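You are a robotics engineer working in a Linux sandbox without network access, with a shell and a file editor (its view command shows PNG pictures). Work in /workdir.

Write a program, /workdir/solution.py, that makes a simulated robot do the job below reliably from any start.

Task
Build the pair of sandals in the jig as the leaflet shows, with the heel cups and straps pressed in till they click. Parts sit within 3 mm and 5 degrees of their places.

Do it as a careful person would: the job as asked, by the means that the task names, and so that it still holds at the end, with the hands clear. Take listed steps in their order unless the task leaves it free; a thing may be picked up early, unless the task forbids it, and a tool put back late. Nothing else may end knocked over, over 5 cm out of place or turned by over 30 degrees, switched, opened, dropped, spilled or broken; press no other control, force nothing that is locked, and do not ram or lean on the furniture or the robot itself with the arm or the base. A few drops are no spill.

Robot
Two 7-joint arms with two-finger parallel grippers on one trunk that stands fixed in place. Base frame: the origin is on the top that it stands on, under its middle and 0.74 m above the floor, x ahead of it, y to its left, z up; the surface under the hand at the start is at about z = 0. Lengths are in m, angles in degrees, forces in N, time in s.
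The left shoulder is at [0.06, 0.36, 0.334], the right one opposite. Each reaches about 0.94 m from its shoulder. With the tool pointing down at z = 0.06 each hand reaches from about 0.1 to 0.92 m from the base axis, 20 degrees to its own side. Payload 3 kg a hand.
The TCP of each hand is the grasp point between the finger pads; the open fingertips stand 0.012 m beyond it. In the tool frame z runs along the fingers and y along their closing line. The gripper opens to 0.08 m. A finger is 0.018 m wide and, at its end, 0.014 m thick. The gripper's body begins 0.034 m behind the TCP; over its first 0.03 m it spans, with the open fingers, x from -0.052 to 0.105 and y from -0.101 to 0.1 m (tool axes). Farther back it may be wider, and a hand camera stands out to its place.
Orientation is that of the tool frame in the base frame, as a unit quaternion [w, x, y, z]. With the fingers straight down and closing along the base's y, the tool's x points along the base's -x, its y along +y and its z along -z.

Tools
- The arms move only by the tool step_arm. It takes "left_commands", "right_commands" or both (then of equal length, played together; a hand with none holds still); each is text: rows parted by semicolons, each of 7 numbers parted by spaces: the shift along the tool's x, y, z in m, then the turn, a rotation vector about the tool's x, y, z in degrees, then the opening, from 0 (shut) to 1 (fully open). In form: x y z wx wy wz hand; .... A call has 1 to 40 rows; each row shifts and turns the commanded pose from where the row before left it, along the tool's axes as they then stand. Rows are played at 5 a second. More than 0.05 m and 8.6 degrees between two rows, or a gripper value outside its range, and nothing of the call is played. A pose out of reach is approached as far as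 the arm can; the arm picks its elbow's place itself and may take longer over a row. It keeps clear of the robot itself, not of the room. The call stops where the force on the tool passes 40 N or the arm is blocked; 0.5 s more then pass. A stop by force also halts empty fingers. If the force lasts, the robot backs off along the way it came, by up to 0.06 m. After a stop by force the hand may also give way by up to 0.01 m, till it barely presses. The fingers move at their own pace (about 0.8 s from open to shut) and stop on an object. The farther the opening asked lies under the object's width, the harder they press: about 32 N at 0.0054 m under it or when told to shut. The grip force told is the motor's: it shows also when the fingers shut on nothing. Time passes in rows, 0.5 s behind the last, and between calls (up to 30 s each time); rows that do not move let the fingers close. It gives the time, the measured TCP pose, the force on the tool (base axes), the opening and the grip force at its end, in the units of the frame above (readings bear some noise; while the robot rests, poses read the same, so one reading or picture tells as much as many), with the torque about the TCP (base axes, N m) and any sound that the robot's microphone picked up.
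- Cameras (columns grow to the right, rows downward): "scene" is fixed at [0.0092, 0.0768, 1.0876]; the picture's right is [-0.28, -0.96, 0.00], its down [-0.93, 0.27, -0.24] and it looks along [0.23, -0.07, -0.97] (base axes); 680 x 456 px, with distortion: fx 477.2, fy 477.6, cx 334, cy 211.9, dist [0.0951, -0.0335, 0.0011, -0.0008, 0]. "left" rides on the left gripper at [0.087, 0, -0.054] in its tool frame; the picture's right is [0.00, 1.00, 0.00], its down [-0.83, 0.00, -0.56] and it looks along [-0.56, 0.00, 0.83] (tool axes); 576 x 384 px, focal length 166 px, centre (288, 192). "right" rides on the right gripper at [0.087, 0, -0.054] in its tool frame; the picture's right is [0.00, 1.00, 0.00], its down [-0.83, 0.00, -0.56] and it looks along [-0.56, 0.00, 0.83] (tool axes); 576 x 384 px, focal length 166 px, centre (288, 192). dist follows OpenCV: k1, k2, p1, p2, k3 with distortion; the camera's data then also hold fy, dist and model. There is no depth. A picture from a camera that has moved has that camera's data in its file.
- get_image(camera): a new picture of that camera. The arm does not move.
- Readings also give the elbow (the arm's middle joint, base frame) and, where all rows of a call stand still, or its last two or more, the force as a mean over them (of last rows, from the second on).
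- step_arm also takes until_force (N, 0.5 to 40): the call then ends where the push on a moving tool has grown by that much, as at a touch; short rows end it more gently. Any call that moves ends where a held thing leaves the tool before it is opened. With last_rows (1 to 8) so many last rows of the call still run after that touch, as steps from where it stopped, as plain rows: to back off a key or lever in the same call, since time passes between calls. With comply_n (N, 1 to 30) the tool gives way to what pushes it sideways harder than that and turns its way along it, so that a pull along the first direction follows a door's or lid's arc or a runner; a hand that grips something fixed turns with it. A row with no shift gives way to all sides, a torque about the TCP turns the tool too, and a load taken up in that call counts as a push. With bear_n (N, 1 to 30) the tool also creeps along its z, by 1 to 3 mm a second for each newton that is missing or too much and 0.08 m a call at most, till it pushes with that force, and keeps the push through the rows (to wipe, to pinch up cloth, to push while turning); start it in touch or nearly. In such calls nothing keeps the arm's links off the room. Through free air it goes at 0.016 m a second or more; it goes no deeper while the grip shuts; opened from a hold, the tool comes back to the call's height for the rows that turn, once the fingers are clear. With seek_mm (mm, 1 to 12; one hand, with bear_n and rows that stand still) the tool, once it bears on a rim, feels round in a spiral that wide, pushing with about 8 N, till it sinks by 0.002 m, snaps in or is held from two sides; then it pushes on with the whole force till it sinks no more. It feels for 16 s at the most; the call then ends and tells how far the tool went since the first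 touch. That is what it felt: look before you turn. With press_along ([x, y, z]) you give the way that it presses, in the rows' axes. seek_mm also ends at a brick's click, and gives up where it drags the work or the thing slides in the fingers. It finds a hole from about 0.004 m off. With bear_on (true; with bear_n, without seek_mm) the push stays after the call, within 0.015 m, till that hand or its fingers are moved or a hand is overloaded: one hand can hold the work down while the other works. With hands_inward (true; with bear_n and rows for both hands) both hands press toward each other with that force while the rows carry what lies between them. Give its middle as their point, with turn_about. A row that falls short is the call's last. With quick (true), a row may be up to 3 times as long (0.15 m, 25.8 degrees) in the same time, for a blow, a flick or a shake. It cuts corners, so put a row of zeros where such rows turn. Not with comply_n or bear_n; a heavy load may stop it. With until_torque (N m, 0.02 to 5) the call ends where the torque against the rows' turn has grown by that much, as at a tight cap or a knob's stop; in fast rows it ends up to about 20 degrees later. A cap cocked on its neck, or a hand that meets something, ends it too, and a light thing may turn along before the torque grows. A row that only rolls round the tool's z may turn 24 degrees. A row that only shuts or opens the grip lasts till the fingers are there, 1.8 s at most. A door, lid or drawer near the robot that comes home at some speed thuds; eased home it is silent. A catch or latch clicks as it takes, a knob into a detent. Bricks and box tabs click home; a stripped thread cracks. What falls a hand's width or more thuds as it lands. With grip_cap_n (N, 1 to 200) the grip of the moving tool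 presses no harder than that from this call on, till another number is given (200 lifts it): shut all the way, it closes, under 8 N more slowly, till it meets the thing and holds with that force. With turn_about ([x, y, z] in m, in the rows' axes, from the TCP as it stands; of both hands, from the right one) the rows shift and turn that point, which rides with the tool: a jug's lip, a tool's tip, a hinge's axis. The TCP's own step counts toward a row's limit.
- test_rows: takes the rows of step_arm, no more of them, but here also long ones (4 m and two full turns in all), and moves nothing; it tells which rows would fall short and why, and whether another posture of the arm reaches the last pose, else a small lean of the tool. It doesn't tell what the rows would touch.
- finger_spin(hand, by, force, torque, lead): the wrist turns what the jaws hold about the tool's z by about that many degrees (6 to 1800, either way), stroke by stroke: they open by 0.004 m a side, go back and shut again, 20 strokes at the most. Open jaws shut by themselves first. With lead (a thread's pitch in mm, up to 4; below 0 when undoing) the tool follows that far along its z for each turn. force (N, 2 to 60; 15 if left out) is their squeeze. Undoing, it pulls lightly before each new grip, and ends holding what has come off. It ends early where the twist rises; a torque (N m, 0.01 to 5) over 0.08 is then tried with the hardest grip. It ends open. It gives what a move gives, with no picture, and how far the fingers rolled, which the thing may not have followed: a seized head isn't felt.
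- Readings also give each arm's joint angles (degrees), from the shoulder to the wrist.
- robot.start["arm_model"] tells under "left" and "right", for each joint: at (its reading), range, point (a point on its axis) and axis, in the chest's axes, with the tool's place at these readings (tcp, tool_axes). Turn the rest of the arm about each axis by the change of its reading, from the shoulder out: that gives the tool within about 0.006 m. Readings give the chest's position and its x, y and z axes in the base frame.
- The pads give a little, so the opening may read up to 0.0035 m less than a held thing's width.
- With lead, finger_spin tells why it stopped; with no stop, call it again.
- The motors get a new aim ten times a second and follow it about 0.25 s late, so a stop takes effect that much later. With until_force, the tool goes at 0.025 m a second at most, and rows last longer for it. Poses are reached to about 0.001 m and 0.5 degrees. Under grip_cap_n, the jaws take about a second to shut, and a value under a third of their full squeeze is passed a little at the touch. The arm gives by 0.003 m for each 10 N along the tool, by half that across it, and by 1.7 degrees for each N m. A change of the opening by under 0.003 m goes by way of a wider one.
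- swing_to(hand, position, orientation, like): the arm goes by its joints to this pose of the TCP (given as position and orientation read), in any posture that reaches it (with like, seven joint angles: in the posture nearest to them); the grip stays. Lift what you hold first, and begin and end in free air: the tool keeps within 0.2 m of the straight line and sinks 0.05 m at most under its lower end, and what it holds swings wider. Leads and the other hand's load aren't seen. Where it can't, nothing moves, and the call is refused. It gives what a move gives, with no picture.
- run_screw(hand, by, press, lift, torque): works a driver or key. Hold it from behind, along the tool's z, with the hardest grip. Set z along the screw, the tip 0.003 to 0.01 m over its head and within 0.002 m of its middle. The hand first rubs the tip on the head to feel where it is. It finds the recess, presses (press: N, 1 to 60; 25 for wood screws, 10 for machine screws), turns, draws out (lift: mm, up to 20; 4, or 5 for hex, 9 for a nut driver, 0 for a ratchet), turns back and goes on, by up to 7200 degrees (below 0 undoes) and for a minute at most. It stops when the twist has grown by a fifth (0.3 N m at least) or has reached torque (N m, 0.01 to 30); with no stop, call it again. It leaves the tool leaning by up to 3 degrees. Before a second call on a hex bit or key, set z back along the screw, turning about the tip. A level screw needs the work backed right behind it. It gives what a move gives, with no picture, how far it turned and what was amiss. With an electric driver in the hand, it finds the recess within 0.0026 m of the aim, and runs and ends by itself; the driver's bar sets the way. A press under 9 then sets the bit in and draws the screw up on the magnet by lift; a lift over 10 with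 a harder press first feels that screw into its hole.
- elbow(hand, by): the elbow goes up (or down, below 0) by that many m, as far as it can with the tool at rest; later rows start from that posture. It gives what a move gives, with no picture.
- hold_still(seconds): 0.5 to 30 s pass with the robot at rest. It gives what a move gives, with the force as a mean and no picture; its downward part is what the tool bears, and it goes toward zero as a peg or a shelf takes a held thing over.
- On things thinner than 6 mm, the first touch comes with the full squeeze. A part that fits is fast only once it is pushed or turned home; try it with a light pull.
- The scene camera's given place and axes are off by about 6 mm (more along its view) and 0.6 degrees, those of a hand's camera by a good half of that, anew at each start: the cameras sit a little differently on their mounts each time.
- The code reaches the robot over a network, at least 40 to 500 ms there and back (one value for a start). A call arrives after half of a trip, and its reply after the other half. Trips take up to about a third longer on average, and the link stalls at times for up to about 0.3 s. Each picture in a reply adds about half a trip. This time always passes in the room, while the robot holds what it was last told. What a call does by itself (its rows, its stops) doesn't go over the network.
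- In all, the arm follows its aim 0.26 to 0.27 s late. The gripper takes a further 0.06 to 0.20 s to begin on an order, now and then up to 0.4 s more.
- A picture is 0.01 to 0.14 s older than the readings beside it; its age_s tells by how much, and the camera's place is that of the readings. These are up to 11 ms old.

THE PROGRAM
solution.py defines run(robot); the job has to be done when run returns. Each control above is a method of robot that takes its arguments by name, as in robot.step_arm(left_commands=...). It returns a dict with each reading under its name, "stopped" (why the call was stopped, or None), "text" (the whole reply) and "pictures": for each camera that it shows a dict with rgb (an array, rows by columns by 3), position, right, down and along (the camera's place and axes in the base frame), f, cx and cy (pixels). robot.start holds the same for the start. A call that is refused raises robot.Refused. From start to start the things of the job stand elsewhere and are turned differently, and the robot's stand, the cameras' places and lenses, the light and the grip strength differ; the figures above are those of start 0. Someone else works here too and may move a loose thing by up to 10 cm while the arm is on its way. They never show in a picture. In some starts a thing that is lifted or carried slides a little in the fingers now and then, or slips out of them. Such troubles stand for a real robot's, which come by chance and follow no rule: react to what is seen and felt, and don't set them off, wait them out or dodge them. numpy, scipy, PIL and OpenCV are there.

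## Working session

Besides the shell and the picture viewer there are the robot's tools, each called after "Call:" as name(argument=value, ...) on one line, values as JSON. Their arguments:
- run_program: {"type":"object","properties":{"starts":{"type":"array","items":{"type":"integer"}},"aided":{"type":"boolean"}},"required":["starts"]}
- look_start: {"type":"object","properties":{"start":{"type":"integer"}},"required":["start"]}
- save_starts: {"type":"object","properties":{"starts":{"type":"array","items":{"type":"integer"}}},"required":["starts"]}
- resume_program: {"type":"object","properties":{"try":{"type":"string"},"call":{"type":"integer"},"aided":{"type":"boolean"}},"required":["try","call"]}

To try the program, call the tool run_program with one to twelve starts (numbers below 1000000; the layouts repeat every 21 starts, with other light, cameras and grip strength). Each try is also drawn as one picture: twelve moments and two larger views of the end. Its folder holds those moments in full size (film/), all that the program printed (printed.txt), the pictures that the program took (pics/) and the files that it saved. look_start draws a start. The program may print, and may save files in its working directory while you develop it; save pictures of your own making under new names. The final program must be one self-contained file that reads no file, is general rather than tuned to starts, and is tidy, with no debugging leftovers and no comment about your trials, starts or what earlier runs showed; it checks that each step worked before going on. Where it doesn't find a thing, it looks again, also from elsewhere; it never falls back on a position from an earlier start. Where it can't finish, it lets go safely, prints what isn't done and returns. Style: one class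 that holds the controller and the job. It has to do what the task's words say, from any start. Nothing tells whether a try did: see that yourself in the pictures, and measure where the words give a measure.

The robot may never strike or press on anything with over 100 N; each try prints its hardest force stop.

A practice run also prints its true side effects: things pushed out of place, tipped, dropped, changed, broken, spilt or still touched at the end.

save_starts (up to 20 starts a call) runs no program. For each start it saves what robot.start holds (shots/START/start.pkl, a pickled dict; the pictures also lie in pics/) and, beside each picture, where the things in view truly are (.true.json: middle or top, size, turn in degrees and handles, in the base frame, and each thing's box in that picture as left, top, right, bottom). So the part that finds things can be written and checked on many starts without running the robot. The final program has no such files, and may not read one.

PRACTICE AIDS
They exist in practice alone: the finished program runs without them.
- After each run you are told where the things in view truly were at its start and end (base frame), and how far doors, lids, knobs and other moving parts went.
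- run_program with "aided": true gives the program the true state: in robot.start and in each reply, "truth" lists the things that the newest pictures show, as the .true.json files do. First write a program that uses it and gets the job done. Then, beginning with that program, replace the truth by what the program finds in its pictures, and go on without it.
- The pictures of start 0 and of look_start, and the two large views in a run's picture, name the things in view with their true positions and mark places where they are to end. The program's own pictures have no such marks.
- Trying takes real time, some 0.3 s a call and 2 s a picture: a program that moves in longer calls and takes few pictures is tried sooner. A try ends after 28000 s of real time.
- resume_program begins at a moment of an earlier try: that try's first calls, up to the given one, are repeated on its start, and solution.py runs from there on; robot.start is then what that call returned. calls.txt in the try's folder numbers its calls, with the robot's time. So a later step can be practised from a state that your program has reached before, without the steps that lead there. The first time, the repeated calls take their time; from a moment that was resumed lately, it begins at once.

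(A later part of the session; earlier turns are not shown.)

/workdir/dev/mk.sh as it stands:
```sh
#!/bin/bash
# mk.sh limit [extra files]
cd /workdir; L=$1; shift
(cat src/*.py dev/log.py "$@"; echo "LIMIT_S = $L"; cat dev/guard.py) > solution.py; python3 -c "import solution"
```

```bash
cd /workdir && cat src/40_job.py
```

```text
    # ------------------------------------------------------------ finding things

    def find_jig(self):
        """Finds the jig roughly from above, drawing the hands up and aside where they hide it."""
        for _ in range(3):
            for hand in HANDS:
                self.glide(hand, shift(-.05, .03 * SIDE[hand], .05) @ self.aim[hand], .04, until_force=15)
            if self.spot_jig([self.picture('scene')], shift(.4), (.3, .4)):
                return
        raise RuntimeError('the jig is not to be seen')

    def spot_jig(self, views, around, extent):
        guesses = search_flat(views, self.jig_model, around, extent, np.arange(-30, 31, 3))
        fit = max((refine(views, self.jig_model, pose, .007, LEVEL) for pose in guesses), key=lambda fit: fit.score)
        self.note('jig', fit.score, vector_of(fit.pose))
        if fit.score > .5:
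            self.jig = fit.pose
        return fit.score > .5

    def calibrate(self):
        """Looks at the jig from all round with each hand, to learn its place and how the cameras sit."""
        for _ in range(3):
            views = []
            for hand in HANDS:
                for turn_taken in range(6):
                    own = [view for view in views if view.hand == hand]
                    views.append(self.look(hand, apply(self.jig, self.jig_model.cloud[::8] * (.8, .8, 1)), .2, own[-3:],
                                           flattest=50 if turn_taken else 70))
                    if len(views) == 1:
                        self.spot_jig(views, self.jig, (.05, .05))
                self.park(hand)
            jig, mounts, scores = calibrate(views, self.jig_model, self.jig, self.mount)
            self.note('calibrated', np.array(scores), vector_of(jig), *(vector_of(mounts[hand]) for hand in HANDS))
            if min(np.median(np.reshape(scores, (2, -1)), 1)) > .6:
                self.jig, self.mount = jig, mounts
                return views
        raise RuntimeError('the jig could not be measured')

    def survey(self, wanted):
        """Looks over the bench until the wanted parts are found."""
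        for _ in range(3):
            views = []
            for hand in HANDS:
                self.park(OTHER[hand])
                for x, y in ((-.19, .08), (-.16, .33), (-.12, .5), (.05, .45), (.04, .22)):
                    area = np.array([(x + a, y * SIDE[hand] + b, .03) for a in (-.05, .05) for b in (-.07, .07)])
                    views.append(self.look(hand, apply(self.jig, area), .24, flattest=62))
            for part in sorted(wanted, key=lambda part: part.kind == 'heel cup'):
                if not part.known:
                    self.search(part, views)
            if all(part.known for part in wanted):
                return

    def uncover(self, part, views):
        """Notes in the views where other parts hide this one."""
        for view in views:
            view.covers = covers(view, [other for other in self.parts if other.known and other is not part])

    def accept(self, part, fit, least):
        """Takes a fit for a part's pose, if it is good enough."""
        self.note('fit', part.side, part.kind, fit.score, 'doubt', fit.doubt * 1e3, 'moved',
                  apart(part.model, fit.pose, part.pose) * 1e3, part=part, fit=fit)
        taken = any(other.known and other is not part and other.kind == part.kind
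                    and norm(other.pose[:3, 3] - fit.pose[:3, 3]) < .012 + .03 * (part.kind in SOLES)
                    for other in self.parts)
        if fit.score < least or taken:
            return False
        part.pose, part.known = fit.pose, True
        if self.holder(part):
            part.in_hand = inv(self.tool(self.holder(part))) @ part.pose
        return True

    def follow(self, part, views, spread=FREE, least=.6):
        """Fits a part to views, starting where it is thought to be. Returns whether it is there."""
        self.uncover(part, views)
        self.views = views
        if part.kind in SOLES:
            return self.accept(part, fit_sole(views, part.model, [part.pose], np.minimum(spread, FLAT)), least - .05)
        spread = np.minimum(spread, (1, 1, 1, 1, 1, .01 if part.kind == 'cushion' else 1))
        return self.accept(part, fit_shaped(views, part.model, part.pose[None], spread), least)

    def search(self, part, views):
        """Searches views for a part, wherever it lies on the bench. Returns whether it was found."""
        self.uncover(part, views)
        self.views = views
        if part.kind in SOLES:
            for height, yaws in ((.017, np.arange(-12, 13, 4)), (.017, np.arange(0, 360, 6)),
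                                 (.003, np.arange(0, 360, 6)), (.035, np.arange(0, 360, 6))):
                guesses = search_flat(views, part.model, self.jig @ shift(z=height), (.25, .56), yaws)
                fits = [fit_sole(nearest(views, pose[:3, 3]), part.model, [pose], FLAT)
                        for pose in guesses if nearest(views, pose[:3, 3])]
                if any(self.accept(part, fit, .55) for fit in sorted(fits, key=lambda fit: -fit.score)[:2]):
                    return True
            return False
        for spot in coloured_spots(views, part.kind, self.jig)[:4]:
            if nearest(views, spot) and self.accept(part, fit_shaped(
                    nearest(views, spot), part.model, any_way_up(part.model, spot), FREE, self.jig), .45):
                return True
        return False

    def locate(self, part):
        """Measures a part from near by, and looks for it farther off where it has gone."""
        holder = self.holder(part)
        for _ in range(2):
            if not part.known:
                self.survey([part])
            if not part.known:
                break
            hand = OTHER[holder] if holder else HANDS[int(part.pose[1, 3] < 0)]
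            views = [self.picture(holder)] if holder else []
            if not holder:
                self.park(OTHER[hand])
            for _ in range(4):
                views = views[-2:] + [self.look(hand, apply(part.pose, part.model.cloud[::6]), .155, views, flattest=20 if holder else 40)]
                if len(views) > 1:
                    if self.follow(part, views) or self.refit(part, views):
                        return
                    if not holder and self.search(part, views[-2:]):
                        views = views[-1:]
            part.known, holder = False, self.lose(part)
        raise RuntimeError('a %s is not to be found' % part.kind)

    def refit(self, part, views):
        """Fits a small part that may have turned any way where it is."""
        middle = apply(part.pose, part.model.middle[None])[0]
        return part.kind not in SOLES and self.accept(part, fit_shaped(
            views, part.model, any_way_up(part.model, middle), FREE, None if self.holder(part) else self.jig), .6)

    def holder(self, part):
        return next((hand for hand in HANDS if self.held[hand] is part), None)

    def lose(self, part):
        if self.holder(part):
            self.held[self.holder(part)] = None

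    # ------------------------------------------------------------ choosing grips

    def seat(self, part):
        """Where a part belongs: soles between the jig's pins, the rest on their footbed."""
        x, y, z = SEATS[part.kind]
        base = self.jig if part.kind in SOLES else self.part('footbed', part.side).pose
        return base @ shift(x, y * SIDE[part.side], z)

    def part(self, kind, side):
        return next(part for part in self.parts if (part.kind, part.side) == (kind, side))

    def way_gap(self, hand, tools, openings, part, alone):
        """The open hand's least clearance on its way in to each tool pose, or out of it."""
        gaps = np.where(tools[:, 2, 2] < .5, np.inf, -1)
        for back in (0, .012, BACK):
            left = gaps > 0
            if left.any():
                gaps[left] = np.minimum(gaps[left], self.hand_gap(
                    hand, tools[left] @ shift(z=-back), openings[left], part, alone=alone))
        return gaps

    def placings(self, hand, part, grips, widths):
        """For each grip (tool pose in the part's frame), the best way to bring the part home with it."""
        best = SimpleNamespace(costs=np.full(len(grips), np.inf), twins=np.zeros((len(grips), 4, 4)),
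                               early=np.zeros(len(grips)), joints=np.zeros((len(grips), 7)))
        for twin in twins(part.model, np.eye(4)):
            tools, untried = self.seat(part) @ twin @ grips, np.arange(len(grips))
            for early in (0, .006, .011) if part.kind in PEGGED else (0,):
                gaps = self.way_gap(hand, shift(z=early) @ tools[untried], widths[untried] + LOOSE, part, True)
                clear, gaps, untried = untried[gaps > .001], gaps[gaps > .001], untried[gaps <= .001]
                joints, costs = self.postures(hand, shift(z=ENTRY[part.kind] + HOVER) @ tools[clear], READY, True)
                costs += 4000 * early + 6000 * np.maximum(.004 - gaps, 0) + 40 * (1 + tools[clear, 2, 2])
                better = costs < best.costs[clear]
                for values, new in zip(vars(best).values(), (costs[better], twin, early, joints[better])):
                    values[clear[better]] = new
        return best

    def next_grips(self, part, grip, opening, costs):
        """The other hand's grips that keep clear of a grip and its way out, the cheapest first."""
        grasps, order = part.model.grasps, np.argsort(costs)[:30]
        order = order[np.isfinite(costs[order])]
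        between, gaps = inv(grip) @ grasps.tools[order], np.inf
        for first, second in ((0, 0), (0, .015), (0, BACK), (.015, 0), (BACK, 0)):
            poses = shift(z=first) @ between @ shift(z=-second)
            gaps = np.minimum(gaps, np.minimum(
                hand_distance(apply(poses, hand_points(grasps.openings[order])), opening).min(1),
                hand_distance(apply(inv(poses), hand_points(opening)), grasps.openings[order]).min(1)))
        return order[gaps > .003]

    def plan_pick(self, part):
        """The hand, grasp and posture from which a part best gets home, by way of the other hand if need be."""
        grasps, giver = part.model.grasps, self.holder(part)
        tools = part.pose @ grasps.tools
        onward = {hand: self.placings(hand, part, grasps.tools, grasps.widths).costs for hand in HANDS}
        plans = []
        for hand in [OTHER[giver]] if giver else HANDS:
            gaps = self.way_gap(hand, tools, grasps.openings, part, not giver)
            clear = np.flatnonzero(gaps > .001)
            joints, costs = self.postures(hand, tools[clear], self.joints(hand), not giver)
            costs += grasps.costs[clear] + 8000 * np.maximum(.005 - gaps[clear], 0) + part.failures[clear]
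            plans += [(cost + min(onward[hand][i], 900), hand, i, posture) for cost, i, posture in zip(costs, clear, joints)]
            passed = onward[OTHER[hand]] + grasps.costs
            for k in np.argsort(costs)[:25]:
                if costs[k] + HANDOVER + passed.min() < min(plan[0] for plan in plans):
                    following = self.next_grips(part, grasps.tools[clear[k]], grasps.openings[clear[k]], passed)
                    plans += [(costs[k] + HANDOVER + passed[j], hand, clear[k], joints[k]) for j in following[:1]]
        for cost, hand, index, posture in sorted(plans, key=lambda plan: plan[0])[:12]:
            before = self.nearby(hand, tools[index] @ shift(z=-BACK), posture, not giver) if cost < np.inf else None
            if before is not None:
                self.note('pick plan', hand, index, cost, 'onward', onward[hand][index], 'width', grasps.widths[index], 'tool z', tools[index, :3, 2])
                return hand, index, before
        raise RuntimeError('there is no room to grip a %s' % part.kind)

    # ------------------------------------------------------------ handling

    def pick(self, part):
        """Takes a part from the bench or from the other hand."""
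        giver, grasps = self.holder(part), part.model.grasps
        hand, index, before = self.plan_pick(part)
        part.failures[index] += 30
        if not giver:
            self.park(OTHER[hand])
        self.travel(hand, before)
        self.set_fingers(hand, grasps.openings[index])
        if not self.follow(part, [self.picture(camera) for camera in (hand, giver) if camera], STEADY, .5):
            part.sure = False
            raise RuntimeError('the %s is not where it was' % part.kind)
        part.sure, tool = False, part.pose @ grasps.tools[index]
        self.align(hand, tool @ shift(z=-.022))
        self.glide(hand, tool, .003, until_force=4)
        if gap(self.tool(hand), tool)[0] > .004:
            raise RuntimeError('the fingers met something on their way to the %s' % part.kind)
        width = self.set_fingers(hand, 0)
        self.note('gripped', hand, width, grasps.widths[index], vector_of(inv(tool) @ self.tool(hand)), self.state[hand + '_force'])
        if not -.006 < width - grasps.widths[index] < .004:
            raise RuntimeError('the fingers did not shut on the %s as they should' % part.kind)
        part.width, part.in_hand = width, inv(self.tool(hand)) @ part.pose
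        if giver:
            self.release(giver)
        self.held[hand] = part
        if not giver:
            in_rack = (self.room_gap(apply(part.pose, part.model.tips)) < -.004).any()
            way = part.pose[:3, 2] if in_rack else np.array([0, 0, 1])
            if self.glide(hand, shift(*way * .024) @ self.aim[hand], .004, until_force=15):
                self.release(hand)
                raise RuntimeError('the %s is caught on something' % part.kind)
            self.glide(hand, shift(z=.04) @ self.aim[hand], .01, until_force=15)
        if not self.follow(part, [self.picture(hand)], HELD, .5):
            self.locate(part)

    def release(self, hand):
        """Opens the fingers a little and draws them back."""
        self.held[hand] = None
        self.set_fingers(hand, self.width(hand) + LOOSE + .002)
        self.glide(hand, self.aim[hand] @ shift(z=-BACK), .005, until_force=10)

    def align(self, hand, tool):
        """Brings the tool to a pose near by, as exactly as the arm can."""
        wish = tool
        for _ in range(3):
            if not self.swing(hand, wish):
                self.glide(hand, wish, .002, until_force=5)
            miss = tool[:3, 3] - self.tool(hand)[:3, 3]
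            self.note('align', miss * 1e3, gap(tool, self.tool(hand))[1])
            if norm(miss) < .0005:
                return
            wish = shift(*miss * .7) @ wish

    def offer(self, giver, part):
        """Holds a part out so that the other hand can take it with a grip that gets it home."""
        taker, grasps, grip = OTHER[giver], part.model.grasps, inv(part.in_hand)
        costs = grasps.costs + part.failures + self.placings(taker, part, grasps.tools, grasps.widths).costs
        offers, count = [], 1500
        for index in self.next_grips(part, grip, part.width + LOOSE + .002, costs)[:5]:
            poses = np.tile(np.eye(4), (count, 1, 1))
            poses[:, :3, :3] = Rotation.random(count, random_state=self.rng).as_matrix()
            poses[:, :3, 3] = self.rng.uniform((.2, -.1, .11), (.38, .1, .24), (count, 3))
            tools = {giver: poses @ grip, taker: poses @ grasps.tools[index]}
            lean = sum(np.maximum(tools[hand][:, :3, 2] @ unit(np.array([0, SIDE[hand], .7])), -.8) for hand in HANDS)
            keep = np.argsort(lean)[:150]
            for hand in HANDS:
                keep = keep[self.hand_gap(hand, tools[hand][keep], WIDEST, part, alone=True) > .035][:70]
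            (giving, first), (taking, second) = (self.postures(hand, tools[hand][keep], READY, True) for hand in tools)
            between = ball_gaps(forward(giver, giving)[1], RADII, forward(taker, taking)[1], RADII)
            total = (costs[index] + first + second + 200 * poses[keep, 2, 3] + 3000 * np.maximum(.04 - between, 0)
                     + np.where(between < .015, np.inf, 0))
            offers += [offer for offer in zip(total, giving) if offer[0] < np.inf]
        self.note('offers', len(offers), min([offer[0] for offer in offers], default=None))
        if not offers:
            self.set_down(giver)
            raise RuntimeError('the %s could not be handed over' % part.kind)
        self.park(taker)
        self.travel(giver, min(offers, key=lambda offer: offer[0])[1])
        part.sure = False

    def set_down(self, hand):
        """Puts what a hand holds on a free spot of the table."""
        part, count = self.held[hand], 300
        tools = np.array([turn('z', yaw) @ self.tool(hand) for yaw in self.rng.uniform(0, 360, count)])
        tools[:, :2, 3] = self.rng.uniform((.14, -.5), (.3, .5), (count, 2))
        own = np.vstack([self.load(hand), hand_points(self.width(hand))])
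        tools[:, 2, 3] += .04 - apply(tools, own)[..., 2].min(1)
        tools = tools[np.argsort(-self.hand_gap(hand, shift(z=-.015) @ tools, self.width(hand), load=self.load(hand)))[:40]]
        joints, costs = self.postures(hand, tools)
        if costs.min() == np.inf:
            raise RuntimeError('there is no room to put the %s down' % part.kind)
        self.travel(hand, joints[costs.argmin()])
        self.glide(hand, shift(z=-.043) @ self.aim[hand], .003, until_force=3)
        self.release(hand)
        part.sure = False

    # ------------------------------------------------------------ building

    def measure(self, hand, part):
        """Measures a held part and what it is to go on in the same two pictures."""
        views = [self.picture(camera) for camera in HANDS]
        if not (self.follow(part, views, HELD) or self.refit(part, views)):
            self.locate(part)
            raise RuntimeError('the %s has moved in the fingers' % part.kind)
        if part.kind not in SOLES:
            footbed = self.part('footbed', part.side)
            if not self.follow(footbed, views, SEATED, .5):
                raise RuntimeError('the %s footbed is not where it was' % part.side)

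    def height(self, part):
        return (inv(self.seat(part)) @ part.pose)[2, 3]

    def place(self, hand, part, plan):
        """Lines a held part up over its seat, with the other hand watching, and lowers it in."""
        watcher, entry, twin, early = OTHER[hand], ENTRY[part.kind], plan.twins[0], plan.early[0]

        def tool_at(height):
            return self.seat(part) @ shift(z=height) @ twin @ inv(part.in_hand)

        self.park(watcher)
        self.travel(hand, plan.joints[0])
        seen = [SimpleNamespace(pose=self.tool(hand) @ LENS)]
        watched = np.vstack([apply(self.seat(part) @ shift(z=up), part.model.cloud[::4]) for up in (.02, entry + HOVER)])
        for attempt in range(3):
            seen.append(self.look(watcher, watched, .16, seen, 55, 20, .035))
            for _ in range(3):
                self.measure(hand, part)
                if self.way_gap(hand, tool_at(early)[None], np.array([part.width + LOOSE]), part, True)[0] < -.001:
                    raise RuntimeError('the %s has turned in the fingers' % part.kind)
                if apart(part.model, part.pose, self.seat(part) @ shift(z=entry + .003)) < .0009:
                    break
                self.align(hand, tool_at(entry + .003))
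            for force in (4, 8 if part.kind in SOLES else 12, 12):
                stopped = self.glide(hand, shift(z=early - self.height(part) - .0003) @ self.aim[hand], .002, until_force=force)
                self.note('lowered', stopped, self.height(part) * 1e3, self.state[hand + '_force'], self.heard)
                if not stopped or self.height(part) > entry - .0045 or self.height(part) < early + .002:
                    break
            if self.height(part) < early + .0035 + .002 * (part.kind in SOLES):
                break
            self.glide(hand, shift(z=entry + .01 - self.height(part)) @ self.aim[hand], .004, until_force=20)
        else:
            self.set_down(hand)
            raise RuntimeError('the %s does not go in' % part.kind)
        if part.kind in PEGGED and not early:
            self.push(hand, part, self.height(part) + .004)
        self.release(hand)
        part.pose = self.seat(part) @ shift(z=max(self.height(part), 0) / 2) @ twin
        part.sure = self.follow(part, [self.picture(camera) for camera in HANDS])

    def push(self, hand, part, depth):
        """Pushes a part down and listens for its click."""
        stopped = self.glide(hand, shift(z=-depth) @ self.aim[hand], .001, until_force=15)
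        part.clicked = part.clicked or self.clicks() > part.clicks_before
        self.note('pushed', stopped, self.height(part) * 1e3, self.state[hand + '_force'], self.heard)

    def clicks(self):
        return self.heard.count('snap') + self.heard.count('click')

    def press(self, part):
        """Presses a part whose pegs stand in their holes, with shut fingers."""
        tools = np.array([self.seat(part) @ shift(*part.model.top) @ turn('z', yaw) @ DOWN @ shift(z=-.012)
                          for yaw in range(0, 360, 30)])
        tools = tools[self.way_gap(HANDS[0], tools, np.zeros(len(tools)), part, True) > .003]
        above = shift(z=self.height(part) + .015) @ tools
        options = [(cost, hand, joints) for hand in HANDS
                   for joints, cost in zip(*self.postures(hand, above, self.joints(hand), True)) if cost < np.inf]
        if not options:
            raise RuntimeError('there is no room to press the %s' % part.kind)
        _, hand, joints = min(options, key=lambda option: option[0])
        self.park(OTHER[hand])
        self.set_fingers(hand, 0)
        self.travel(hand, joints)
        part.sure = False
        self.push(hand, part, self.height(part) + .02)
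        self.glide(hand, shift(z=.04) @ self.aim[hand], .01)

    def is_home(self, part):
        return (part.sure and not self.holder(part) and apart(part.model, part.pose, self.seat(part)) < .003
                and (part.clicked or part.kind not in PEGGED))

    def is_started(self, part):
        """Whether all of a part's pegs stand in their holes."""
        if part.kind not in PEGGED:
            return False
        tips = apply(inv(twins(part.model, self.seat(part))) @ part.pose, part.model.tips) - part.model.tips
        return ((norm(tips[..., :2], axis=-1) < .003) & (tips[..., 2] < PEG - .003)).all(1).any()

    def complete(self, part):
        """Does whatever a part needs next until it is seen to be home."""
        part.clicks_before = self.clicks()
        for _ in range(30):
            try:
                holder = self.holder(part)
                plan = holder and self.placings(holder, part, inv(part.in_hand)[None], np.array([part.width]))
                if holder and plan.costs[0] < np.inf:
                    self.place(holder, part, plan)
                elif holder:
                    self.offer(holder, part)
                    self.locate(part)
                    self.pick(part)
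                elif not part.sure or not part.known:
                    self.locate(part)
                    part.sure = True
                elif self.is_home(part):
                    return
                elif self.is_started(part):
                    self.press(part)
                else:
                    self.pick(part)
            except (RuntimeError, self.robot.Refused) as trouble:
                print('Trying again: %s.' % trouble)
                self.back_off()
        raise RuntimeError('the %s %s would not go home' % (part.side, part.kind))

    def back_off(self):
        """Draws the hands out of tight places."""
        for hand in sorted(HANDS, key=lambda hand: self.held[hand] is not None):
            if self.clearance(hand, self.joints(hand)[None])[0] < .01:
                self.aim[hand] = self.tool(hand)
                if self.held[hand]:
                    self.glide(hand, shift(z=.03) @ self.aim[hand], .005, until_force=15)
                else:
                    self.release(hand)

    def build(self):
        self.find_jig()
        for hand in HANDS:
            self.park(hand)
        self.calibrate()
        self.survey(self.parts)
        for kind in STEPS:
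            pair = [self.part(kind, side) for side in HANDS]
            if kind not in SOLES and all(part.known for part in pair) and pair[0].pose[1, 3] < pair[1].pose[1, 3]:
                pair[0].side, pair[1].side = HANDS[::-1]
            for part in pair:
                part.sure = part.known and kind not in PEGGED
                self.complete(part)
                print('The %s %s is in place.' % (part.side, kind))

    def run(self):
        try:
            self.build()
        except (RuntimeError, self.robot.Refused) as trouble:
            print('Stopped: %s.' % trouble)
            print('Not done: %s.' % ', '.join('%s %s' % (part.side, part.kind) for part in self.parts
                                               if self.jig is None or not self.is_home(part)))
        for hand in HANDS if self.jig is not None else ():
            try:
                if self.held[hand]:
                    self.set_down(hand)
                self.park(hand)
            except (RuntimeError, self.robot.Refused) as trouble:
                print('The %s hand is not clear: %s.' % (hand, trouble))


def run(robot):
    SandalMaker(robot).run()
```

```bash
cd /workdir && cat src/20_vision.py dev/log.py dev/guard.py dev/off.py
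```

```text
# ---------------------------------------------------------------- pictures

def make_view(picture, blockers=(), hand=None):
    """A picture with its camera's pose as given, and the boxes (pose, corners) that may hide things in it."""
    given = frames(np.array(picture['position']), np.array(picture['down']), np.array(picture['along']))
    given[:3, :3] = Rotation.from_matrix(given[:3, :3]).as_matrix()
    return SimpleNamespace(
        covers=np.full(picture['rgb'].shape[:2], np.inf, np.float32),
        rgb=cv2.GaussianBlur(picture['rgb'].astype(np.float32), (0, 0), .5), given=given, pose=given, hand=hand,
        focal=picture['f'], centre=np.array([picture['cx'], picture['cy']]) - .5, blockers=list(blockers),
        bend=np.array(picture.get('dist', (0, 0)))[:2], size=np.array(picture['rgb'].shape[1::-1]), masks={})


def in_camera(view, points):
    return (points - view.pose[:3, 3]) @ view.pose[:3, :3]


def project(view, points):
    local = in_camera(view, points)
    flat = local[..., :2] / np.maximum(local[..., 2:], 1e-3)
    if view.bend.any():
        square = np.minimum((flat ** 2).sum(-1, keepdims=True), 1)
        flat = flat * (1 + view.bend[0] * square + view.bend[1] * square ** 2)
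    return view.centre + view.focal * flat


def hidden(view, points, margin=2):
    """Which points lie outside the picture or behind something known."""
    pixels = project(view, points)
    unseen = ((pixels < margin) | (pixels > view.size - 1 - margin)).any(-1)
    for pose, boxes in view.blockers:
        back = inv(pose)
        eye = apply(back, view.pose[None, :3, 3])[0]
        slow = np.float32(1 / (apply(back, points) - eye + 1e-9))[..., None, :]
        low, high = np.float32(boxes[:, 0] - eye) * slow, np.float32(boxes[:, 1] - eye) * slow
        enter, leave = np.minimum(low, high).max(-1), np.maximum(low, high).min(-1)
        unseen |= ((enter < leave) & (enter < 1) & (enter > 0)).any(-1)
    return unseen


def sample(image, pixels, smooth=cv2.INTER_LINEAR):
    count = pixels.size // 2
    padded = np.zeros((count // 256 + 1, 256, 2), np.float32)
    padded.reshape(-1, 2)[:count] = pixels.reshape(-1, 2)
    values = cv2.remap(image, padded, None, smooth, borderMode=cv2.BORDER_REPLICATE)
    return values.reshape((-1,) + image.shape[2:])[:count].reshape(pixels.shape[:-1] + image.shape[2:])


def silhouette(view, pose, solids, scale=1):
    """The pixels that swept solids cover."""
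    mask = np.zeros(view.size[::-1] * scale, np.uint8)
    for solid in solids:
        points = apply(pose, solid)
        if in_camera(view, points)[..., 2].min() > .01:
            corners = np.round(((project(view, points) + .5) * scale - .5) * 8).astype(np.int32)
            for pair in np.concatenate([corners[:-1], corners[1:]], 1):
                cv2.fillConvexPoly(mask, cv2.convexHull(pair), 1, shift=3)
    return mask


def covers(view, parts):
    """For each pixel, the distance beyond which these parts hide what lies there."""
    depth = np.full(view.size[::-1], np.inf, np.float32)
    for part in parts:
        mask = cv2.dilate(silhouette(view, part.pose, part.model.solids + part.model.posts), np.ones((5, 5))) > 0
        depth[mask] = np.minimum(depth[mask], in_camera(view, apply(part.pose, part.model.middle[None]))[0, 2])
    return depth


def unseen(view, points):
    return hidden(view, points) | (in_camera(view, points)[..., 2]
                                   > sample(view.covers, project(view, points), cv2.INTER_NEAREST))


# ---------------------------------------------------------------- fitting outlines

def outline(view, model, pose):
    """The model's points that show on its outline: their indices, places, pixels and outward normals."""
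    facing = (model.faces * (apply(inv(pose), view.pose[None, :3, 3]) - model.points)[:, None]).sum(-1)
    index = np.flatnonzero(facing[:, 0] * facing[:, 1] < 0)
    points = apply(pose, model.points[index])
    pixels = project(view, points)
    way, outward = (project(view, points + 1e-4 * step @ pose[:3, :3].T) - pixels
                    for step in (model.tangents[index], model.faces[index].sum(1)))
    normals = unit(way)[:, ::-1] * (1, -1)
    normals *= np.sign((normals * outward).sum(1, keepdims=True))
    shown = ~unseen(view, points)
    if model.solids:
        beside = pixels[:, None] + normals[:, None] * np.array([[.6], [1.5], [2.5]])
        mask = silhouette(view, pose, model.solids + model.posts, 3)
        shown &= ~sample(mask, beside * 3 + 1, cv2.INTER_NEAREST).any(1)
    lengths = np.minimum(norm(way, axis=1) * model.spacing / 1e-4, 2)
    return index[shown], points[shown], pixels[shown], normals[shown], lengths[shown]


def edge_terms(view, model, pose, reach):
    """How far (pixels) the picture's edges lie from a model's outline, looking so many metres to each side."""
    index, points, pixels, normals, lengths = outline(view, model, pose)
    local = in_camera(view, points)
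    reaches = np.clip(reach * view.focal / local[:, 2], 1.5, 14)
    offsets = np.linspace(-1, 1, 29) * reaches[:, None]
    inner, outer = (sample(view.rgb, pixels[:, None] + (offsets + side)[..., None] * normals[:, None], cv2.INTER_CUBIC)
                    for side in (-.6, .6))
    fall = inner - outer
    tinted = np.maximum((fall * model.tints[index, None]).sum(-1), 0)
    strength = tinted if reach > .002 else np.sqrt(np.minimum(tinted * 4, norm(fall, axis=-1)) * norm(fall, axis=-1))
    rows = np.arange(len(index))
    peak = np.clip((strength * np.exp(-.5 * (offsets / reaches[:, None]) ** 2)).argmax(1), 1, 27)
    for _ in range(3):
        peak = np.clip(peak + np.argmax([strength[rows, peak + i] for i in (-1, 0, 1)], 0) - 1, 1, 27)
    before, best, after = (strength[rows, peak + i] for i in (-1, 0, 1))
    between = np.clip(.5 * (before - after) / np.minimum(before - 2 * best + after, -1e-6), -1, 1)
    clarity = np.clip(best / (2 + .03 * inner[rows, peak].mean(1)) - .5, 0, 1) * (best >= np.maximum(before, after))
    slopes = np.c_[normals, -(normals * local[:, :2]).sum(1) / local[:, 2]] * view.focal / local[:, 2:]
    turned = slopes @ view.pose[:3, :3].T
    return SimpleNamespace(
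        offsets=offsets[rows, peak] + between * reaches / 14, weights=clarity * lengths, lengths=lengths,
        scales=reaches / 4, on_peg=model.on_peg[index], by_camera=-np.c_[slopes, np.cross(local, slopes)],
        by_pose=np.c_[turned, np.cross(points - pose[:3, 3], turned)])


def gathered(terms):
    return SimpleNamespace(**{name: np.concatenate([vars(term)[name] for term in terms]) for name in vars(terms[0])})


def robust_step(slopes, terms, spread, strayed):
    """The step that best explains the offsets, and its covariance; the unknowns are expected within a spread."""
    step, prior = np.zeros(len(spread)), np.diag(1 / np.square(spread))
    for loosened in (2, 1.4, 1, 1):
        weights = terms.weights / (1 + ((terms.offsets - slopes @ step) / terms.scales / loosened) ** 2) ** 2
        weighted = slopes.T * weights / terms.scales ** 2 / 8
        covariance = inv(weighted @ slopes + prior)
        step = covariance @ (weighted @ terms.offsets - prior @ strayed)
    return step, covariance


def moved(poses, steps):
    """Poses shifted, and turned about their own origins, in the room's axes."""
    poses = poses.copy()
    poses[..., :3, :3] = Rotation.from_rotvec(steps[..., 3:6]).as_matrix() @ poses[..., :3, :3]
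    poses[..., :3, 3] += steps[..., :3]
    return poses


def agreement(terms):
    """The share of an outline that lies on clear edges."""
    return (terms.weights * np.exp(-(terms.offsets / terms.scales / 2.2) ** 2)).sum() / (terms.lengths.sum() + 5)


def refine(views, model, pose, reach, spread):
    """Fits a thing's outline to the edges in some views, from coarse to fine."""
    strayed = np.zeros(6)
    for near in np.repeat(np.geomspace(reach, .001, 2 + int(reach / .002)), 2):
        terms = gathered([edge_terms(view, model, pose, near) for view in views])
        step, covariance = robust_step(terms.by_pose, terms, spread, strayed)
        pose, strayed = moved(pose, step), strayed + step
    levers = apply(pose, model.cloud) - pose[:3, 3]
    carry = np.concatenate([np.broadcast_to(np.eye(3), (len(levers), 3, 3)), np.cross(levers[:, None], np.eye(3))], 2)
    doubt = math.sqrt(np.einsum('nij,jk,nik->n', carry, covariance, carry).max())
    return SimpleNamespace(pose=pose, score=agreement(terms), doubt=doubt, terms=terms)


def calibrate(views, model, jig, mounts):
    """Fits the jig's pose and the way the cameras sit on the hands to views of the jig."""
    spread = np.r_[.02, .02, .002, .001, .001, .1, np.tile([.003, .003, .005] + [.006] * 3, 2)]
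    strayed = np.r_[0, 0, vector_of(jig)[2:5], 0, np.concatenate([vector_of(mounts[hand]) for hand in HANDS])]
    for reach in np.repeat(np.geomspace(.009, .001, 6), 2):
        terms = [edge_terms(view, model, jig, reach) for view in views]
        slopes = np.vstack([np.hstack([term.by_pose] + [term.by_camera * (view.hand == hand) for hand in HANDS])
                            for view, term in zip(views, terms)])
        step, _ = robust_step(slopes, gathered(terms), spread, strayed)
        jig, strayed = moved(jig, step), strayed + step
        mounts = {hand: mounts[hand] @ nudge(part) for hand, part in zip(HANDS, step[6:].reshape(2, 6))}
        for view in views:
            view.pose = view.given @ mounts[view.hand]
    return jig, mounts, [agreement(term) for term in terms]


# ---------------------------------------------------------------- searching

def colour_mask(view, kind):
    """The pixels that have a kind's colour, as against the wood in the same picture."""
    if not view.masks:
        red, green, blue = np.moveaxis(np.log(cv2.GaussianBlur(view.rgb, (0, 0), .6) + 6), -1, 0)
        wooden = red - blue >= min(.2, np.percentile(red - blue, 90))
        redness, yellowness, light = (shade - np.median(shade[wooden])
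                                      for shade in (red + .55 * blue - 1.55 * green, green - blue, green))
        scarlet = cv2.morphologyEx(np.uint8(redness > .58), cv2.MORPH_OPEN, np.ones((2, 2)))
        scarlet = cv2.dilate(scarlet, np.ones((7, 7))) > 0
        found = {'outsole': (light < -.7) & (red - blue < .25),
                 'midsole': (light > -.2) & (red - blue < .25) & (red - green > -.07),
                 'footbed': (light > -.7) & (red - blue > .4) & (yellowness < .6),
                 'cushion': (yellowness > .6) & (light > -1.2) & (redness < 0),
                 'heel cup': (redness > .16) & ~scarlet & (red - blue > .25),
                 'instep strap': (redness > .38) & scarlet,
                 'toe strap': (blue - red > .17) & (blue - green > .09) & (green - red > .03)
                 & (np.exp(blue) - np.exp(red) > 12)}
        for name, mask in found.items():
            view.masks[name] = cv2.medianBlur(cv2.morphologyEx(np.uint8(mask), cv2.MORPH_CLOSE, np.ones((3, 3))), 3) > 0
    return view.masks[kind]


def at_depth(view, pixels, depth):
    """The points behind pixels of a hand's camera."""
    rays = np.concatenate([(pixels - view.centre) / view.focal, np.ones(pixels.shape[:-1] + (1,))], -1)
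    return rays * np.asarray(depth)[..., None] @ view.pose[:3, :3].T + view.pose[:3, 3]


def patch(view, kind, middle, radius):
    """What a view shows of a kind's colour round a point, and where it can't tell."""
    grid = np.stack(np.meshgrid(*map(np.arange, view.size)), -1)
    depth, sight = in_camera(view, middle)[2], middle - view.pose[:3, 3]
    points = at_depth(view, grid[::2, ::2] + .5, depth - .004)
    inside = unit(points - view.pose[:3, 3]) @ unit(sight) > math.cos(math.atan2(radius, norm(sight)))
    blind = hidden(SimpleNamespace(**vars(view) | {'blockers': []}), points)
    blind[inside] = unseen(view, points[inside])
    inside, blind = (np.repeat(np.repeat(coarse, 2, 0), 2, 1) for coarse in (inside, blind))
    mask = colour_mask(view, kind) & inside & ~np.isfinite(view.covers)
    nearest = ndimage.distance_transform_edt(~(mask | blind), return_distances=False, return_indices=True)
    spots = grid[mask]
    return SimpleNamespace(view=view, mask=mask, blind=blind & ~mask, scale=depth / view.focal,
                           spots=np.float32(spots[np.random.default_rng(0).permutation(len(spots))[:48]]),
                           pull=np.float32(np.stack(nearest[::-1], -1) - grid))


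def pulled(patches, model, poses, scale):
    """Moves many guessed poses a step nearer to the coloured pixels. Returns them, and how badly each fitted."""
    middles = poses @ shift(*model.middle)
    points = np.float32(apply(poses, model.body))
    levers = points - np.float32(middles[:, None, :3, 3])
    matrix, vector, misfit = np.diag([.03] * 3 + [2e-5] * 3), 0, 0
    for area in patches:
        pixels = np.float32(project(area.view, points))
        misses = sample(area.pull, pixels, cv2.INTER_NEAREST) * area.scale
        pairs = [(levers, misses, 1 / points.shape[1])]
        if len(area.spots):
            nearest = ((pixels ** 2).sum(-1)[..., None] - 2 * pixels @ area.spots.T).argmin(1)[..., None]
            misses = (area.spots - np.take_along_axis(pixels, nearest, 1)) * area.scale
            misses *= np.maximum(1 - .002 / (norm(misses, axis=-1, keepdims=True) + 1e-9), 0)
            pairs.append((np.take_along_axis(levers, nearest, 1), misses, .6 / len(area.spots)))
        sight = unit(in_camera(area.view, middles[:, :3, 3].mean(0)))
        axes = (np.eye(3)[:2] - np.outer(sight[:2] / sight[2], (0, 0, 1))) @ area.view.pose[:3, :3].T
        for lever, miss, share in pairs:
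            square = (miss ** 2).sum(-1) / scale ** 2
            misfit += share * (square / (1 + square)).sum(1)
            weights = share * np.where(square > 1e-3, 1 / (1 + square) ** 1.5, .1)
            for axis, part in zip(np.float32(axes), np.moveaxis(miss, -1, 0)):
                slopes = np.concatenate([np.broadcast_to(axis, lever.shape), np.cross(lever, axis)], -1)
                weighted = np.swapaxes(slopes * weights[..., None], 1, 2)
                matrix, vector = matrix + weighted @ slopes, vector + weighted @ part[..., None]
    return moved(middles, np.linalg.solve(matrix, vector)[..., 0]) @ shift(*-model.middle), misfit


def overlap(patches, model, pose):
    """How well a pose's silhouettes match the coloured pixels in and next to them."""
    both = either = 0
    for area in patches:
        shape = silhouette(area.view, pose, model.solids)
        near = cv2.dilate(shape, np.ones((1 + 2 * round(.008 / area.scale),) * 2)) > 0
        shape = (shape > 0) & ~area.blind
        both += (shape & area.mask).sum() * area.scale ** 2
        either += (shape | area.mask & near).sum() * area.scale ** 2
    return both / (either + 5e-5)


def twins(model, pose):
    """The poses in which a part looks the same."""
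    return np.array([pose @ turn('z', yaw) for yaw in range(0, 360, SYMMETRY.get(model.kind, 360))])


def apart(model, a, b):
    """How far a part's points lie apart between two poses."""
    points = np.array([(0, 0, -.008), (0, 0, .016)]) if model.kind == 'cushion' else model.cloud
    return norm(apply(twins(model, b), points) - apply(a, points), axis=-1).max(1).min()


def nearest(views, point):
    """The views that show a point best: from near by and from above."""
    sharpness = [(view.pose[2, 3] - point[2]) / norm(view.pose[:3, 3] - point) ** 3 * ~hidden(view, point[None], 12)[0]
                 for view in views]
    return [views[i] for i in np.argsort(sharpness)[:-4:-1] if sharpness[i] > max(2, .15 * max(sharpness))]


def unrest(model, poses, jig):
    """How far, from 0 to 1, poses are from lying on the bench: sunk into it or floating over it."""
    if jig is None:
        return 0
    gaps = room_distance(apply(inv(jig) @ poses, np.vstack([model.body, model.tips])))
    sunk = np.maximum(-gaps[..., :len(model.body)].min(-1), -apply(inv(jig) @ poses, model.cloud)[..., 2].min(-1))
    return np.clip((np.maximum(sunk, gaps.min(-1)) - .002) / .008, 0, 1)


def fit_sole(views, model, guesses, spread):
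    """The pose of a sole that best fits its edges and its colour."""
    fits = [refine(views, model, pose, .007, spread) for pose in guesses]
    for fit in fits:
        points = apply(fit.pose, model.inside)
        coloured = np.concatenate([sample(np.uint8(colour_mask(view, model.kind)), project(view, points),
                                          cv2.INTER_NEAREST)[~unseen(view, points)] for view in views])
        fit.score *= min(1, .3 + coloured.sum() / (len(coloured) + 1))
    return max(fits, key=lambda fit: fit.score)


def fit_shaped(views, model, guesses, spread, jig=None):
    """The pose of a small part that best fits its colour and its edges, starting from one guess or from many."""
    patches = [patch(view, model.kind, apply(guesses, model.middle[None]).mean((0, 1)), .07) for view in views]
    over = shift(*model.middle) @ turn('x', 180) @ shift(*-model.middle)
    if len(guesses) > 1:
        for scale, rounds, keep in ((.012, 3, 130), (.007, 5, 30), (.004, 9, 60)):
            guesses = np.concatenate([guesses, guesses @ over]) if len(guesses) <= 30 else guesses
            for _ in range(rounds):
                guesses, misfit = pulled(patches, model, guesses, scale)
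            guesses = guesses[np.argsort(misfit + .08 * unrest(model, guesses, jig))[:keep]]
    distinct = []
    for pose in guesses:
        pose = pose @ over if model.kind == 'cushion' and pose[2, 2] < 0 else pose
        if len(distinct) < 7 and all(apart(model, pose, other) > .018 for other in distinct):
            distinct.append(pose)
    fits = [refine(views, model, pose, .005, spread) for pose in distinct]
    for fit in fits:
        fit.score = (fit.score + overlap(patches, model, fit.pose)) / 2
    best = max(fits, key=lambda fit: fit.score - .1 * unrest(model, fit.pose, jig))
    return fit_shaped(views, model, best.pose[None], spread) if len(guesses) > 1 else best


def any_way_up(model, middle):
    """Poses of a part turned every way about a point."""
    poses = np.tile(shift(*middle), (60 if model.kind == 'cushion' else 600, 1, 1))
    poses[:, :3, :3] = Rotation.random(len(poses), random_state=1).as_matrix()
    return poses @ shift(*-model.middle)


def coloured_spots(views, kind, jig):
    """Places on the bench where the views show a patch of a kind's colour, the surest first."""
    spots = []
    for view in views:
        mask = colour_mask(view, kind) & np.isinf(view.covers)
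        _, _, stats, middles = cv2.connectedComponentsWithStats(np.uint8(mask))
        rays = at_depth(view, middles[1:], 1) - view.pose[:3, 3]
        depths = (view.pose[2, 3] - .033) / np.maximum(-rays[:, 2], 1e-3)
        areas = stats[1:, cv2.CC_STAT_AREA] * (depths / view.focal) ** 2
        points = view.pose[:3, 3] + rays * depths[:, None]
        spots += list(points[(areas > 1e-4) & (areas < 6e-3) & (stats[1:, cv2.CC_STAT_AREA] > 15) & (points[:, 0] > 0)
                             & (room_distance(apply(inv(jig), points)) > -.01)])
    spots = np.reshape(spots, (-1, 3))
    alike = norm(spots[:, None] - spots, axis=-1) < .03
    looks = sum(~unseen(view, spots) for view in views)
    order = np.argsort(-np.minimum(alike.sum(1), looks + 1) / (looks + 1.5))
    return thinned((alike @ spots / alike.sum(1, keepdims=True))[order], .025)


def search_flat(views, model, frame, extent, yaws):
    """Likely poses of a flat thing that lies level round a frame: where its outline meets the most edges."""
    cell, height = .003, model.outline[0, 2]
    rim = int(norm(model.outline[:, :2], axis=1).max() / cell) + 2
    plane = np.stack(np.meshgrid(*(np.arange(-n - rim * cell, n + rim * cell, cell) for n in extent), height), -1)[:, :, 0]
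    points, scores = apply(frame, plane), 0
    on_top = model.points[:, 2] > height - 1e-4
    shades = [cv2.GaussianBlur(np.log(sample(view.rgb, project(view, points)) + 10), (0, 0), .8) for view in views]
    shown = np.array([cv2.erode(cv2.resize(np.uint8(~unseen(view, points[1::3, 1::3])), plane.shape[1::-1]),
                                np.ones((3, 3))) for view in views])
    shown = shown * np.array([norm(points - view.pose[:3, 3], axis=-1) ** -4 for view in views])
    for tint in np.unique(model.tints, axis=0):
        down, right = np.gradient(np.array(shades) @ tint, axis=(1, 2))
        slopes = shown * (right + 1j * down) / (np.hypot(right, down) + .025)
        edges = np.complex64(slopes.sum(0) / (shown.sum(0) + 1e-3))
        chosen = on_top & (model.tints == tint).all(1)
        stencils = np.zeros((len(yaws), 2 * rim + 1, 2 * rim + 1), np.complex64)
        for stencil, spin in zip(stencils, np.exp(1j * np.radians(yaws))):
            places = np.round(spin * (model.points[chosen] @ (1, 1j, 0)) / cell) + rim * (1 + 1j)
            inward = -spin * (unit(model.faces[chosen].sum(1)[:, :2]) @ (1, 1j))
            np.add.at(stencil, (places.imag.astype(int), places.real.astype(int)), inward)
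        scores = scores + np.array([signal.correlate(edges, stencil, 'valid', 'fft').real for stencil in stencils])
    best, guesses = scores.max(0), []
    for _ in range(4):
        row, column = np.unravel_index(best.argmax(), best.shape)
        guesses.append(frame @ shift(*plane[row + rim, column + rim, :2]) @ turn('z', yaws[scores[:, row, column].argmax()]))
        best[max(row - 8, 0):row + 9, max(column - 8, 0):column + 9] = -np.inf
    return np.array(guesses)


import pickle as _pk, time as _tm, traceback as _tb
np.set_printoptions(precision=4, suppress=True, linewidth=200)
_n = [0]; _t0 = _tm.time()
def _draw(v, model, pose, text):
    c = apply(pose, model.middle[None])[0]; half = int(np.clip((.12 if model.kind in SOLES else .06) * v.focal / max(in_camera(v, c)[2], .03), 30, 190))
    u0 = np.clip(np.round(project(v, c)).astype(int) - half, 0, v.size - 2 * half); S = 150 / half
    im = cv2.resize((255 * (np.clip(v.rgb[u0[1]:u0[1] + 2 * half, u0[0]:u0[0] + 2 * half, ::-1], 0, 255) / 255.) ** .7).astype(np.uint8), (300, 300), interpolation=cv2.INTER_CUBIC)
    for q in np.clip((outline(v, model, pose)[2] - u0 + .5) * S - .5, -99, 999): cv2.circle(im, tuple(int(x) for x in np.round(q * 16)), 8, (0, 255, 0), -1, cv2.LINE_AA, 4)
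    cv2.putText(im, text, (3, 14), 0, .45, (0, 255, 255), 1)
    return im
def _note(s, *a, part=None, fit=None):
    tag = ''
    if fit is not None:
        _n[0] += 1; tag = 'f%03d' % _n[0]
        vs = s.views if len(s.views) <= 3 else nearest(s.views, fit.pose[:3, 3])
        if vs: cv2.imwrite(tag + '.jpg', np.hstack([_draw(v, part.model, fit.pose, '%s %s %s %.2f' % (tag, v.hand[0], part.kind, fit.score)) for v in vs]))
        if fit.score < .62 or KEEP:
            with open(tag + '.pkl', 'wb') as f: _pk.dump({'views': [{k: (np.round(x).astype(np.uint8) if k == 'rgb' else x) for k, x in vars(v).items() if k not in ('masks', 'covers')} for v in vs], 'kind': part.kind, 'side': part.side, 'from': part.pose, 'to': fit.pose, 'jig': s.jig, 'parts': [(p.kind, p.side, p.pose, p.known) for p in s.parts]}, f)
        a += (np.round(vector_of(inv(s.jig) @ fit.pose) * [1e3, 1e3, 1e3, 57.3, 57.3, 57.3], 1),)
    print('%5.0f c%d %s' % (s.state['time_s'], _calls[0], tag), *['%.4g' % x if isinstance(x, float) else x for x in a], flush=True)
SandalMaker.note = _note
_calls = [0]
class _Counted:
    def __init__(s, r): s._r = r; s.start = r.start; s.Refused = r.Refused
    def __getattr__(s, k):
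        def call(**a):
            _calls[0] += 1
            try: out = getattr(s._r, k)(**a)
            except s._r.Refused as e: print('      refused c%d' % _calls[0], k, str(e)[:110], np.round(a.get('like', []))); raise
            if out.get('stopped') or out.get('heard'): print('      c%d %s stopped=%s heard=%s' % (_calls[0], k, str(out.get('stopped'))[:150], out.get('heard')))
            return out
        return call
KEEP = False
def run(robot):
    SandalMaker(_Counted(robot)).run()


import os as _os, sys as _sys, threading as _th, time as _time, signal as _sig
_inner = run
def run(robot):
    def ring(*a): raise SystemError('WATCHDOG')
    def bark(): print('WATCHDOG hard', flush=True); _os._exit(3)
    try: _sig.signal(_sig.SIGALRM, ring); _sig.alarm(LIMIT_S)
    except ValueError as e: print('no alarm', e)
    t = _th.Timer(LIMIT_S + 40, bark); t.daemon = True; t.start(); t0 = _time.time()
    try: _inner(robot)
    finally: t.cancel(); print('real %.0f s, cpu %.0f s' % (_time.time() - t0, _time.process_time()))
# offline harness
import sys,glob,pickle,time,os
sys.path.insert(0,'dev')
exec(''.join(open(f).read() for f in sorted(glob.glob('src/*.py'))))
from mont import grid
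np.set_printoptions(precision=2,suppress=True,linewidth=170)
def get_models():
    st=max(os.path.getmtime('src/10_things.py'),os.path.getmtime('src/00_head.py'))
    if os.path.exists('/tmp/models.pkl') and os.path.getmtime('/tmp/models.pkl')>st: return pickle.load(open('/tmp/models.pkl','rb'))
    m=make_models(); pickle.dump(m,open('/tmp/models.pkl','wb')); return m
def loadv(f):
    d=pickle.load(open(f,'rb')); v=SimpleNamespace(**d['view']); v.rgb=v.rgb.astype(np.float32); v.masks={}
    if 'covers' not in vars(v): v.covers=np.full(v.rgb.shape[:2],np.inf,np.float32)
    v.d=d; v.name=f.split('/')[-1][:-4]; return v
def loadall(run,pat): return [loadv(f) for f in sorted(glob.glob('%s/%s.pkl'%(run,pat)))]
RUNS=sorted(glob.glob('runs/01[34]_*'))
def draw(v,items,S=3,half=60,centre=None,gamma=.7,text=''):
    if centre is None: centre=apply(items[0][1],items[0][0].middle[None])[0]
    if half: 
        u0=np.clip(np.round(project(v,np.array(centre))).astype(int)-half,0,v.size-2*half); im=v.rgb[u0[1]:u0[1]+2*half,u0[0]:u0[0]+2*half,::-1]
    else: u0=np.zeros(2); im=v.rgb[...,::-1]
    im=cv2.resize((255*(np.clip(im,0,255)/255.)**gamma).astype(np.uint8),None,fx=S,fy=S,interpolation=cv2.INTER_CUBIC)
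    for model,pose in items:
        for q in (outline(v,model,pose)[2]-u0+.5)*S-.5: cv2.circle(im,tuple(np.round(q*16).astype(int)),9,(0,255,0),-1,cv2.LINE_AA,4)
    cv2.putText(im,text,(3,14),0,.45,(0,255,255),1)
    return im
```

```bash
cd /workdir && chmod +x dev/mk.sh && dev/mk.sh 1500 && echo ok
```

```text
ok
```

Call:
run_program(starts=[2])

```text
start 2: the program ran to its end; ended at 1421 s after 754 calls; force stops 1, the hardest at 40 N; side effects: none; picture: runs/015_start2/film.png
truly, at the start (base frame, m): left sandal outsole middle [0.412, 0.365, 0.02], turned 0.0 degrees; left sandal midsole middle [0.412, 0.17, 0.022], turned 0.0 degrees; left sandal footbed middle [0.412, 0.268, 0.02], turned 0.0 degrees; heel cushion middle [0.252, 0.145, 0.021], turned -90.0 degrees; right sandal outsole middle [0.412, -0.386, 0.02], turned 0.0 degrees; right sandal midsole middle [0.412, -0.191, 0.022], turned 0.0 degrees; right sandal footbed middle [0.412, -0.288, 0.02], turned 0.0 degrees; heel cushion middle [0.252, -0.165, 0.021], turned -90.0 degrees; heel cup middle [0.212, 0.458, 0.025], turned -114.0 degrees; instep strap middle [0.328, 0.498, 0.01], turned 51.0 degrees; toe strap middle [0.178, 0.378, 0.01], turned -10.0 degrees; heel cup middle [0.163, -0.126, 0.025], turned 102.0 degrees; instep strap middle [0.179, -0.223, 0.01], turned -68.0 degrees; toe strap middle [0.189, -0.413, 0.013], turned 180.0 degrees; sandal leaflet middle [0.643, -0.016, 0.133], turned -91.0 degrees
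truly, at the end (base frame, m): left sandal outsole middle [0.264, 0.023, 0.044], turned 9.0 degrees; left sandal midsole middle [0.412, 0.17, 0.022], turned 0.0 degrees; left sandal footbed middle [0.412, 0.268, 0.02], turned 0.0 degrees; heel cushion middle [0.252, 0.145, 0.021], turned -90.0 degrees; right sandal outsole middle [0.412, -0.386, 0.02], turned 0.0 degrees; right sandal midsole middle [0.413, -0.191, 0.022], turned 0.0 degrees; right sandal footbed middle [0.412, -0.288, 0.02], turned 0.0 degrees; heel cushion middle [0.252, -0.165, 0.021], turned -90.0 degrees; heel cup middle [0.212, 0.458, 0.025], turned -114.0 degrees; instep strap middle [0.328, 0.498, 0.01], turned 51.0 degrees; toe strap middle [0.178, 0.378, 0.01], turned -10.0 degrees; heel cup middle [0.163, -0.126, 0.025], turned 102.0 degrees; instep strap middle [0.179, -0.223, 0.01], turned -68.0 degrees; toe strap middle [0.189, -0.413, 0.013], turned 180.0 degrees; white sock tub middle [0.267, 0.682, 0.023], turned -90.0 degrees
ot to be found.
 1321 c708 f197 fit left outsole 0.3112 doubt 0.5842 moved 441.9 [  48.5 -379.7   15.2    1.7    2.1    5.9]
 1321 c708 f198 fit left outsole 0.2447 doubt 0.9687 moved 482.8 [  71.4 -390.6   15.1    2.1   -0.1   -9.1]
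 1321 c708 f199 fit left outsole 0.3445 doubt 0.57 moved 441.4 [  47.1 -378.6   18.4    1.9    1.8    7.9]
 1321 c708 f200 fit left outsole 0.3367 doubt 0.8129 moved 203.6 [-123.7   24.5   22.4   -1.7    0.2 -176.7]
 1321 c708 f201 fit left outsole 0.06244 doubt 3.351 moved 401.3 [183.2 198.2  -0.1  -0.4   0.8  82.6]
 1321 c708 f202 fit left outsole 0.3738 doubt 0.78 moved 21.34 [-102.9   33.1   32.1    1.8    4.6    9.6]
 1321 c708 f203 fit left outsole 0.2673 doubt 0.8066 moved 450.2 [  42.9 -386.7   34.3    1.5    2.5    2.8]
 1366 c730 f204 fit left outsole 0.3628 doubt 0.5438 moved 449.3 [  47.3 -376.9   16.     2.5    0.2   -1.1]
 1366 c730 f205 fit left outsole 0.2725 doubt 0.6617 moved 447.3 [  20.  -380.5   18.6   -0.5    0.7   -3.3]
 1366 c730 f206 fit left outsole 0.3628 doubt 0.5438 moved 449.3 [  47.3 -376.9   16.     2.5    0.2   -1.1]
 1366 c730 f207 fit left outsole 0.29 doubt 0.8573 moved 572.2 [ 118.  -367.1   17.8    0.6    5.1 -165.1]
 1366 c730 f208 fit left outsole 0.2728 doubt 0.6733 moved 187.4 [-105.5   35.    36.1   -4.1    0.3 -165.6]
 1366 c730 f209 fit left outsole 0.2438 doubt 0.6674 moved 449.3 [  43.2 -383.    33.5    1.5    1.6    1.2]
 1409 c753 f210 fit left outsole 0.4823 doubt 0.9261 moved 465 [  46.2 -384.3   17.6    0.7   -0.9   -7.3]
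 1409 c753 f211 fit left outsole 0.219 doubt 3.353 moved 489.7 [  71.1 -396.1   16.     0.    -0.4  -10.5]
 1409 c753 f212 fit left outsole 0.3469 doubt 0.9686 moved 563.1 [  46.2 -386.9   15.3    1.2   -0.2  173.1]
 1409 c753 f213 fit left outsole 0.1069 doubt 1.72 moved 372.8 [205.9 101.8  17.8   0.9   1.5 -40.7]
 1409 c753 f214 fit left outsole 0.132 doubt 2.1 moved 388.3 [224.1  86.9  -1.   -0.5   1.2 -41.6]
 1409 c753 f215 fit left outsole 0.4128 doubt 0.852 moved 21.51 [-105.2   34.3   32.1    1.7    4.4   10.1]
 1409 c753 f216 fit left outsole 0.317 doubt 2.681 moved 563.2 [  42.8 -393.1   38.7    1.4    0.6  175.9]
Trying again: a outsole is not to be found.
Stopped: the left outsole would not go home.
Not done: left outsole, right outsole, left midsole, right midsole, left footbed, right footbed, left cushion, right cushion, left heel cup, right heel cup, left instep strap, right instep strap, left toe strap, right toe strap.
real 1344 s, cpu 476 s
```

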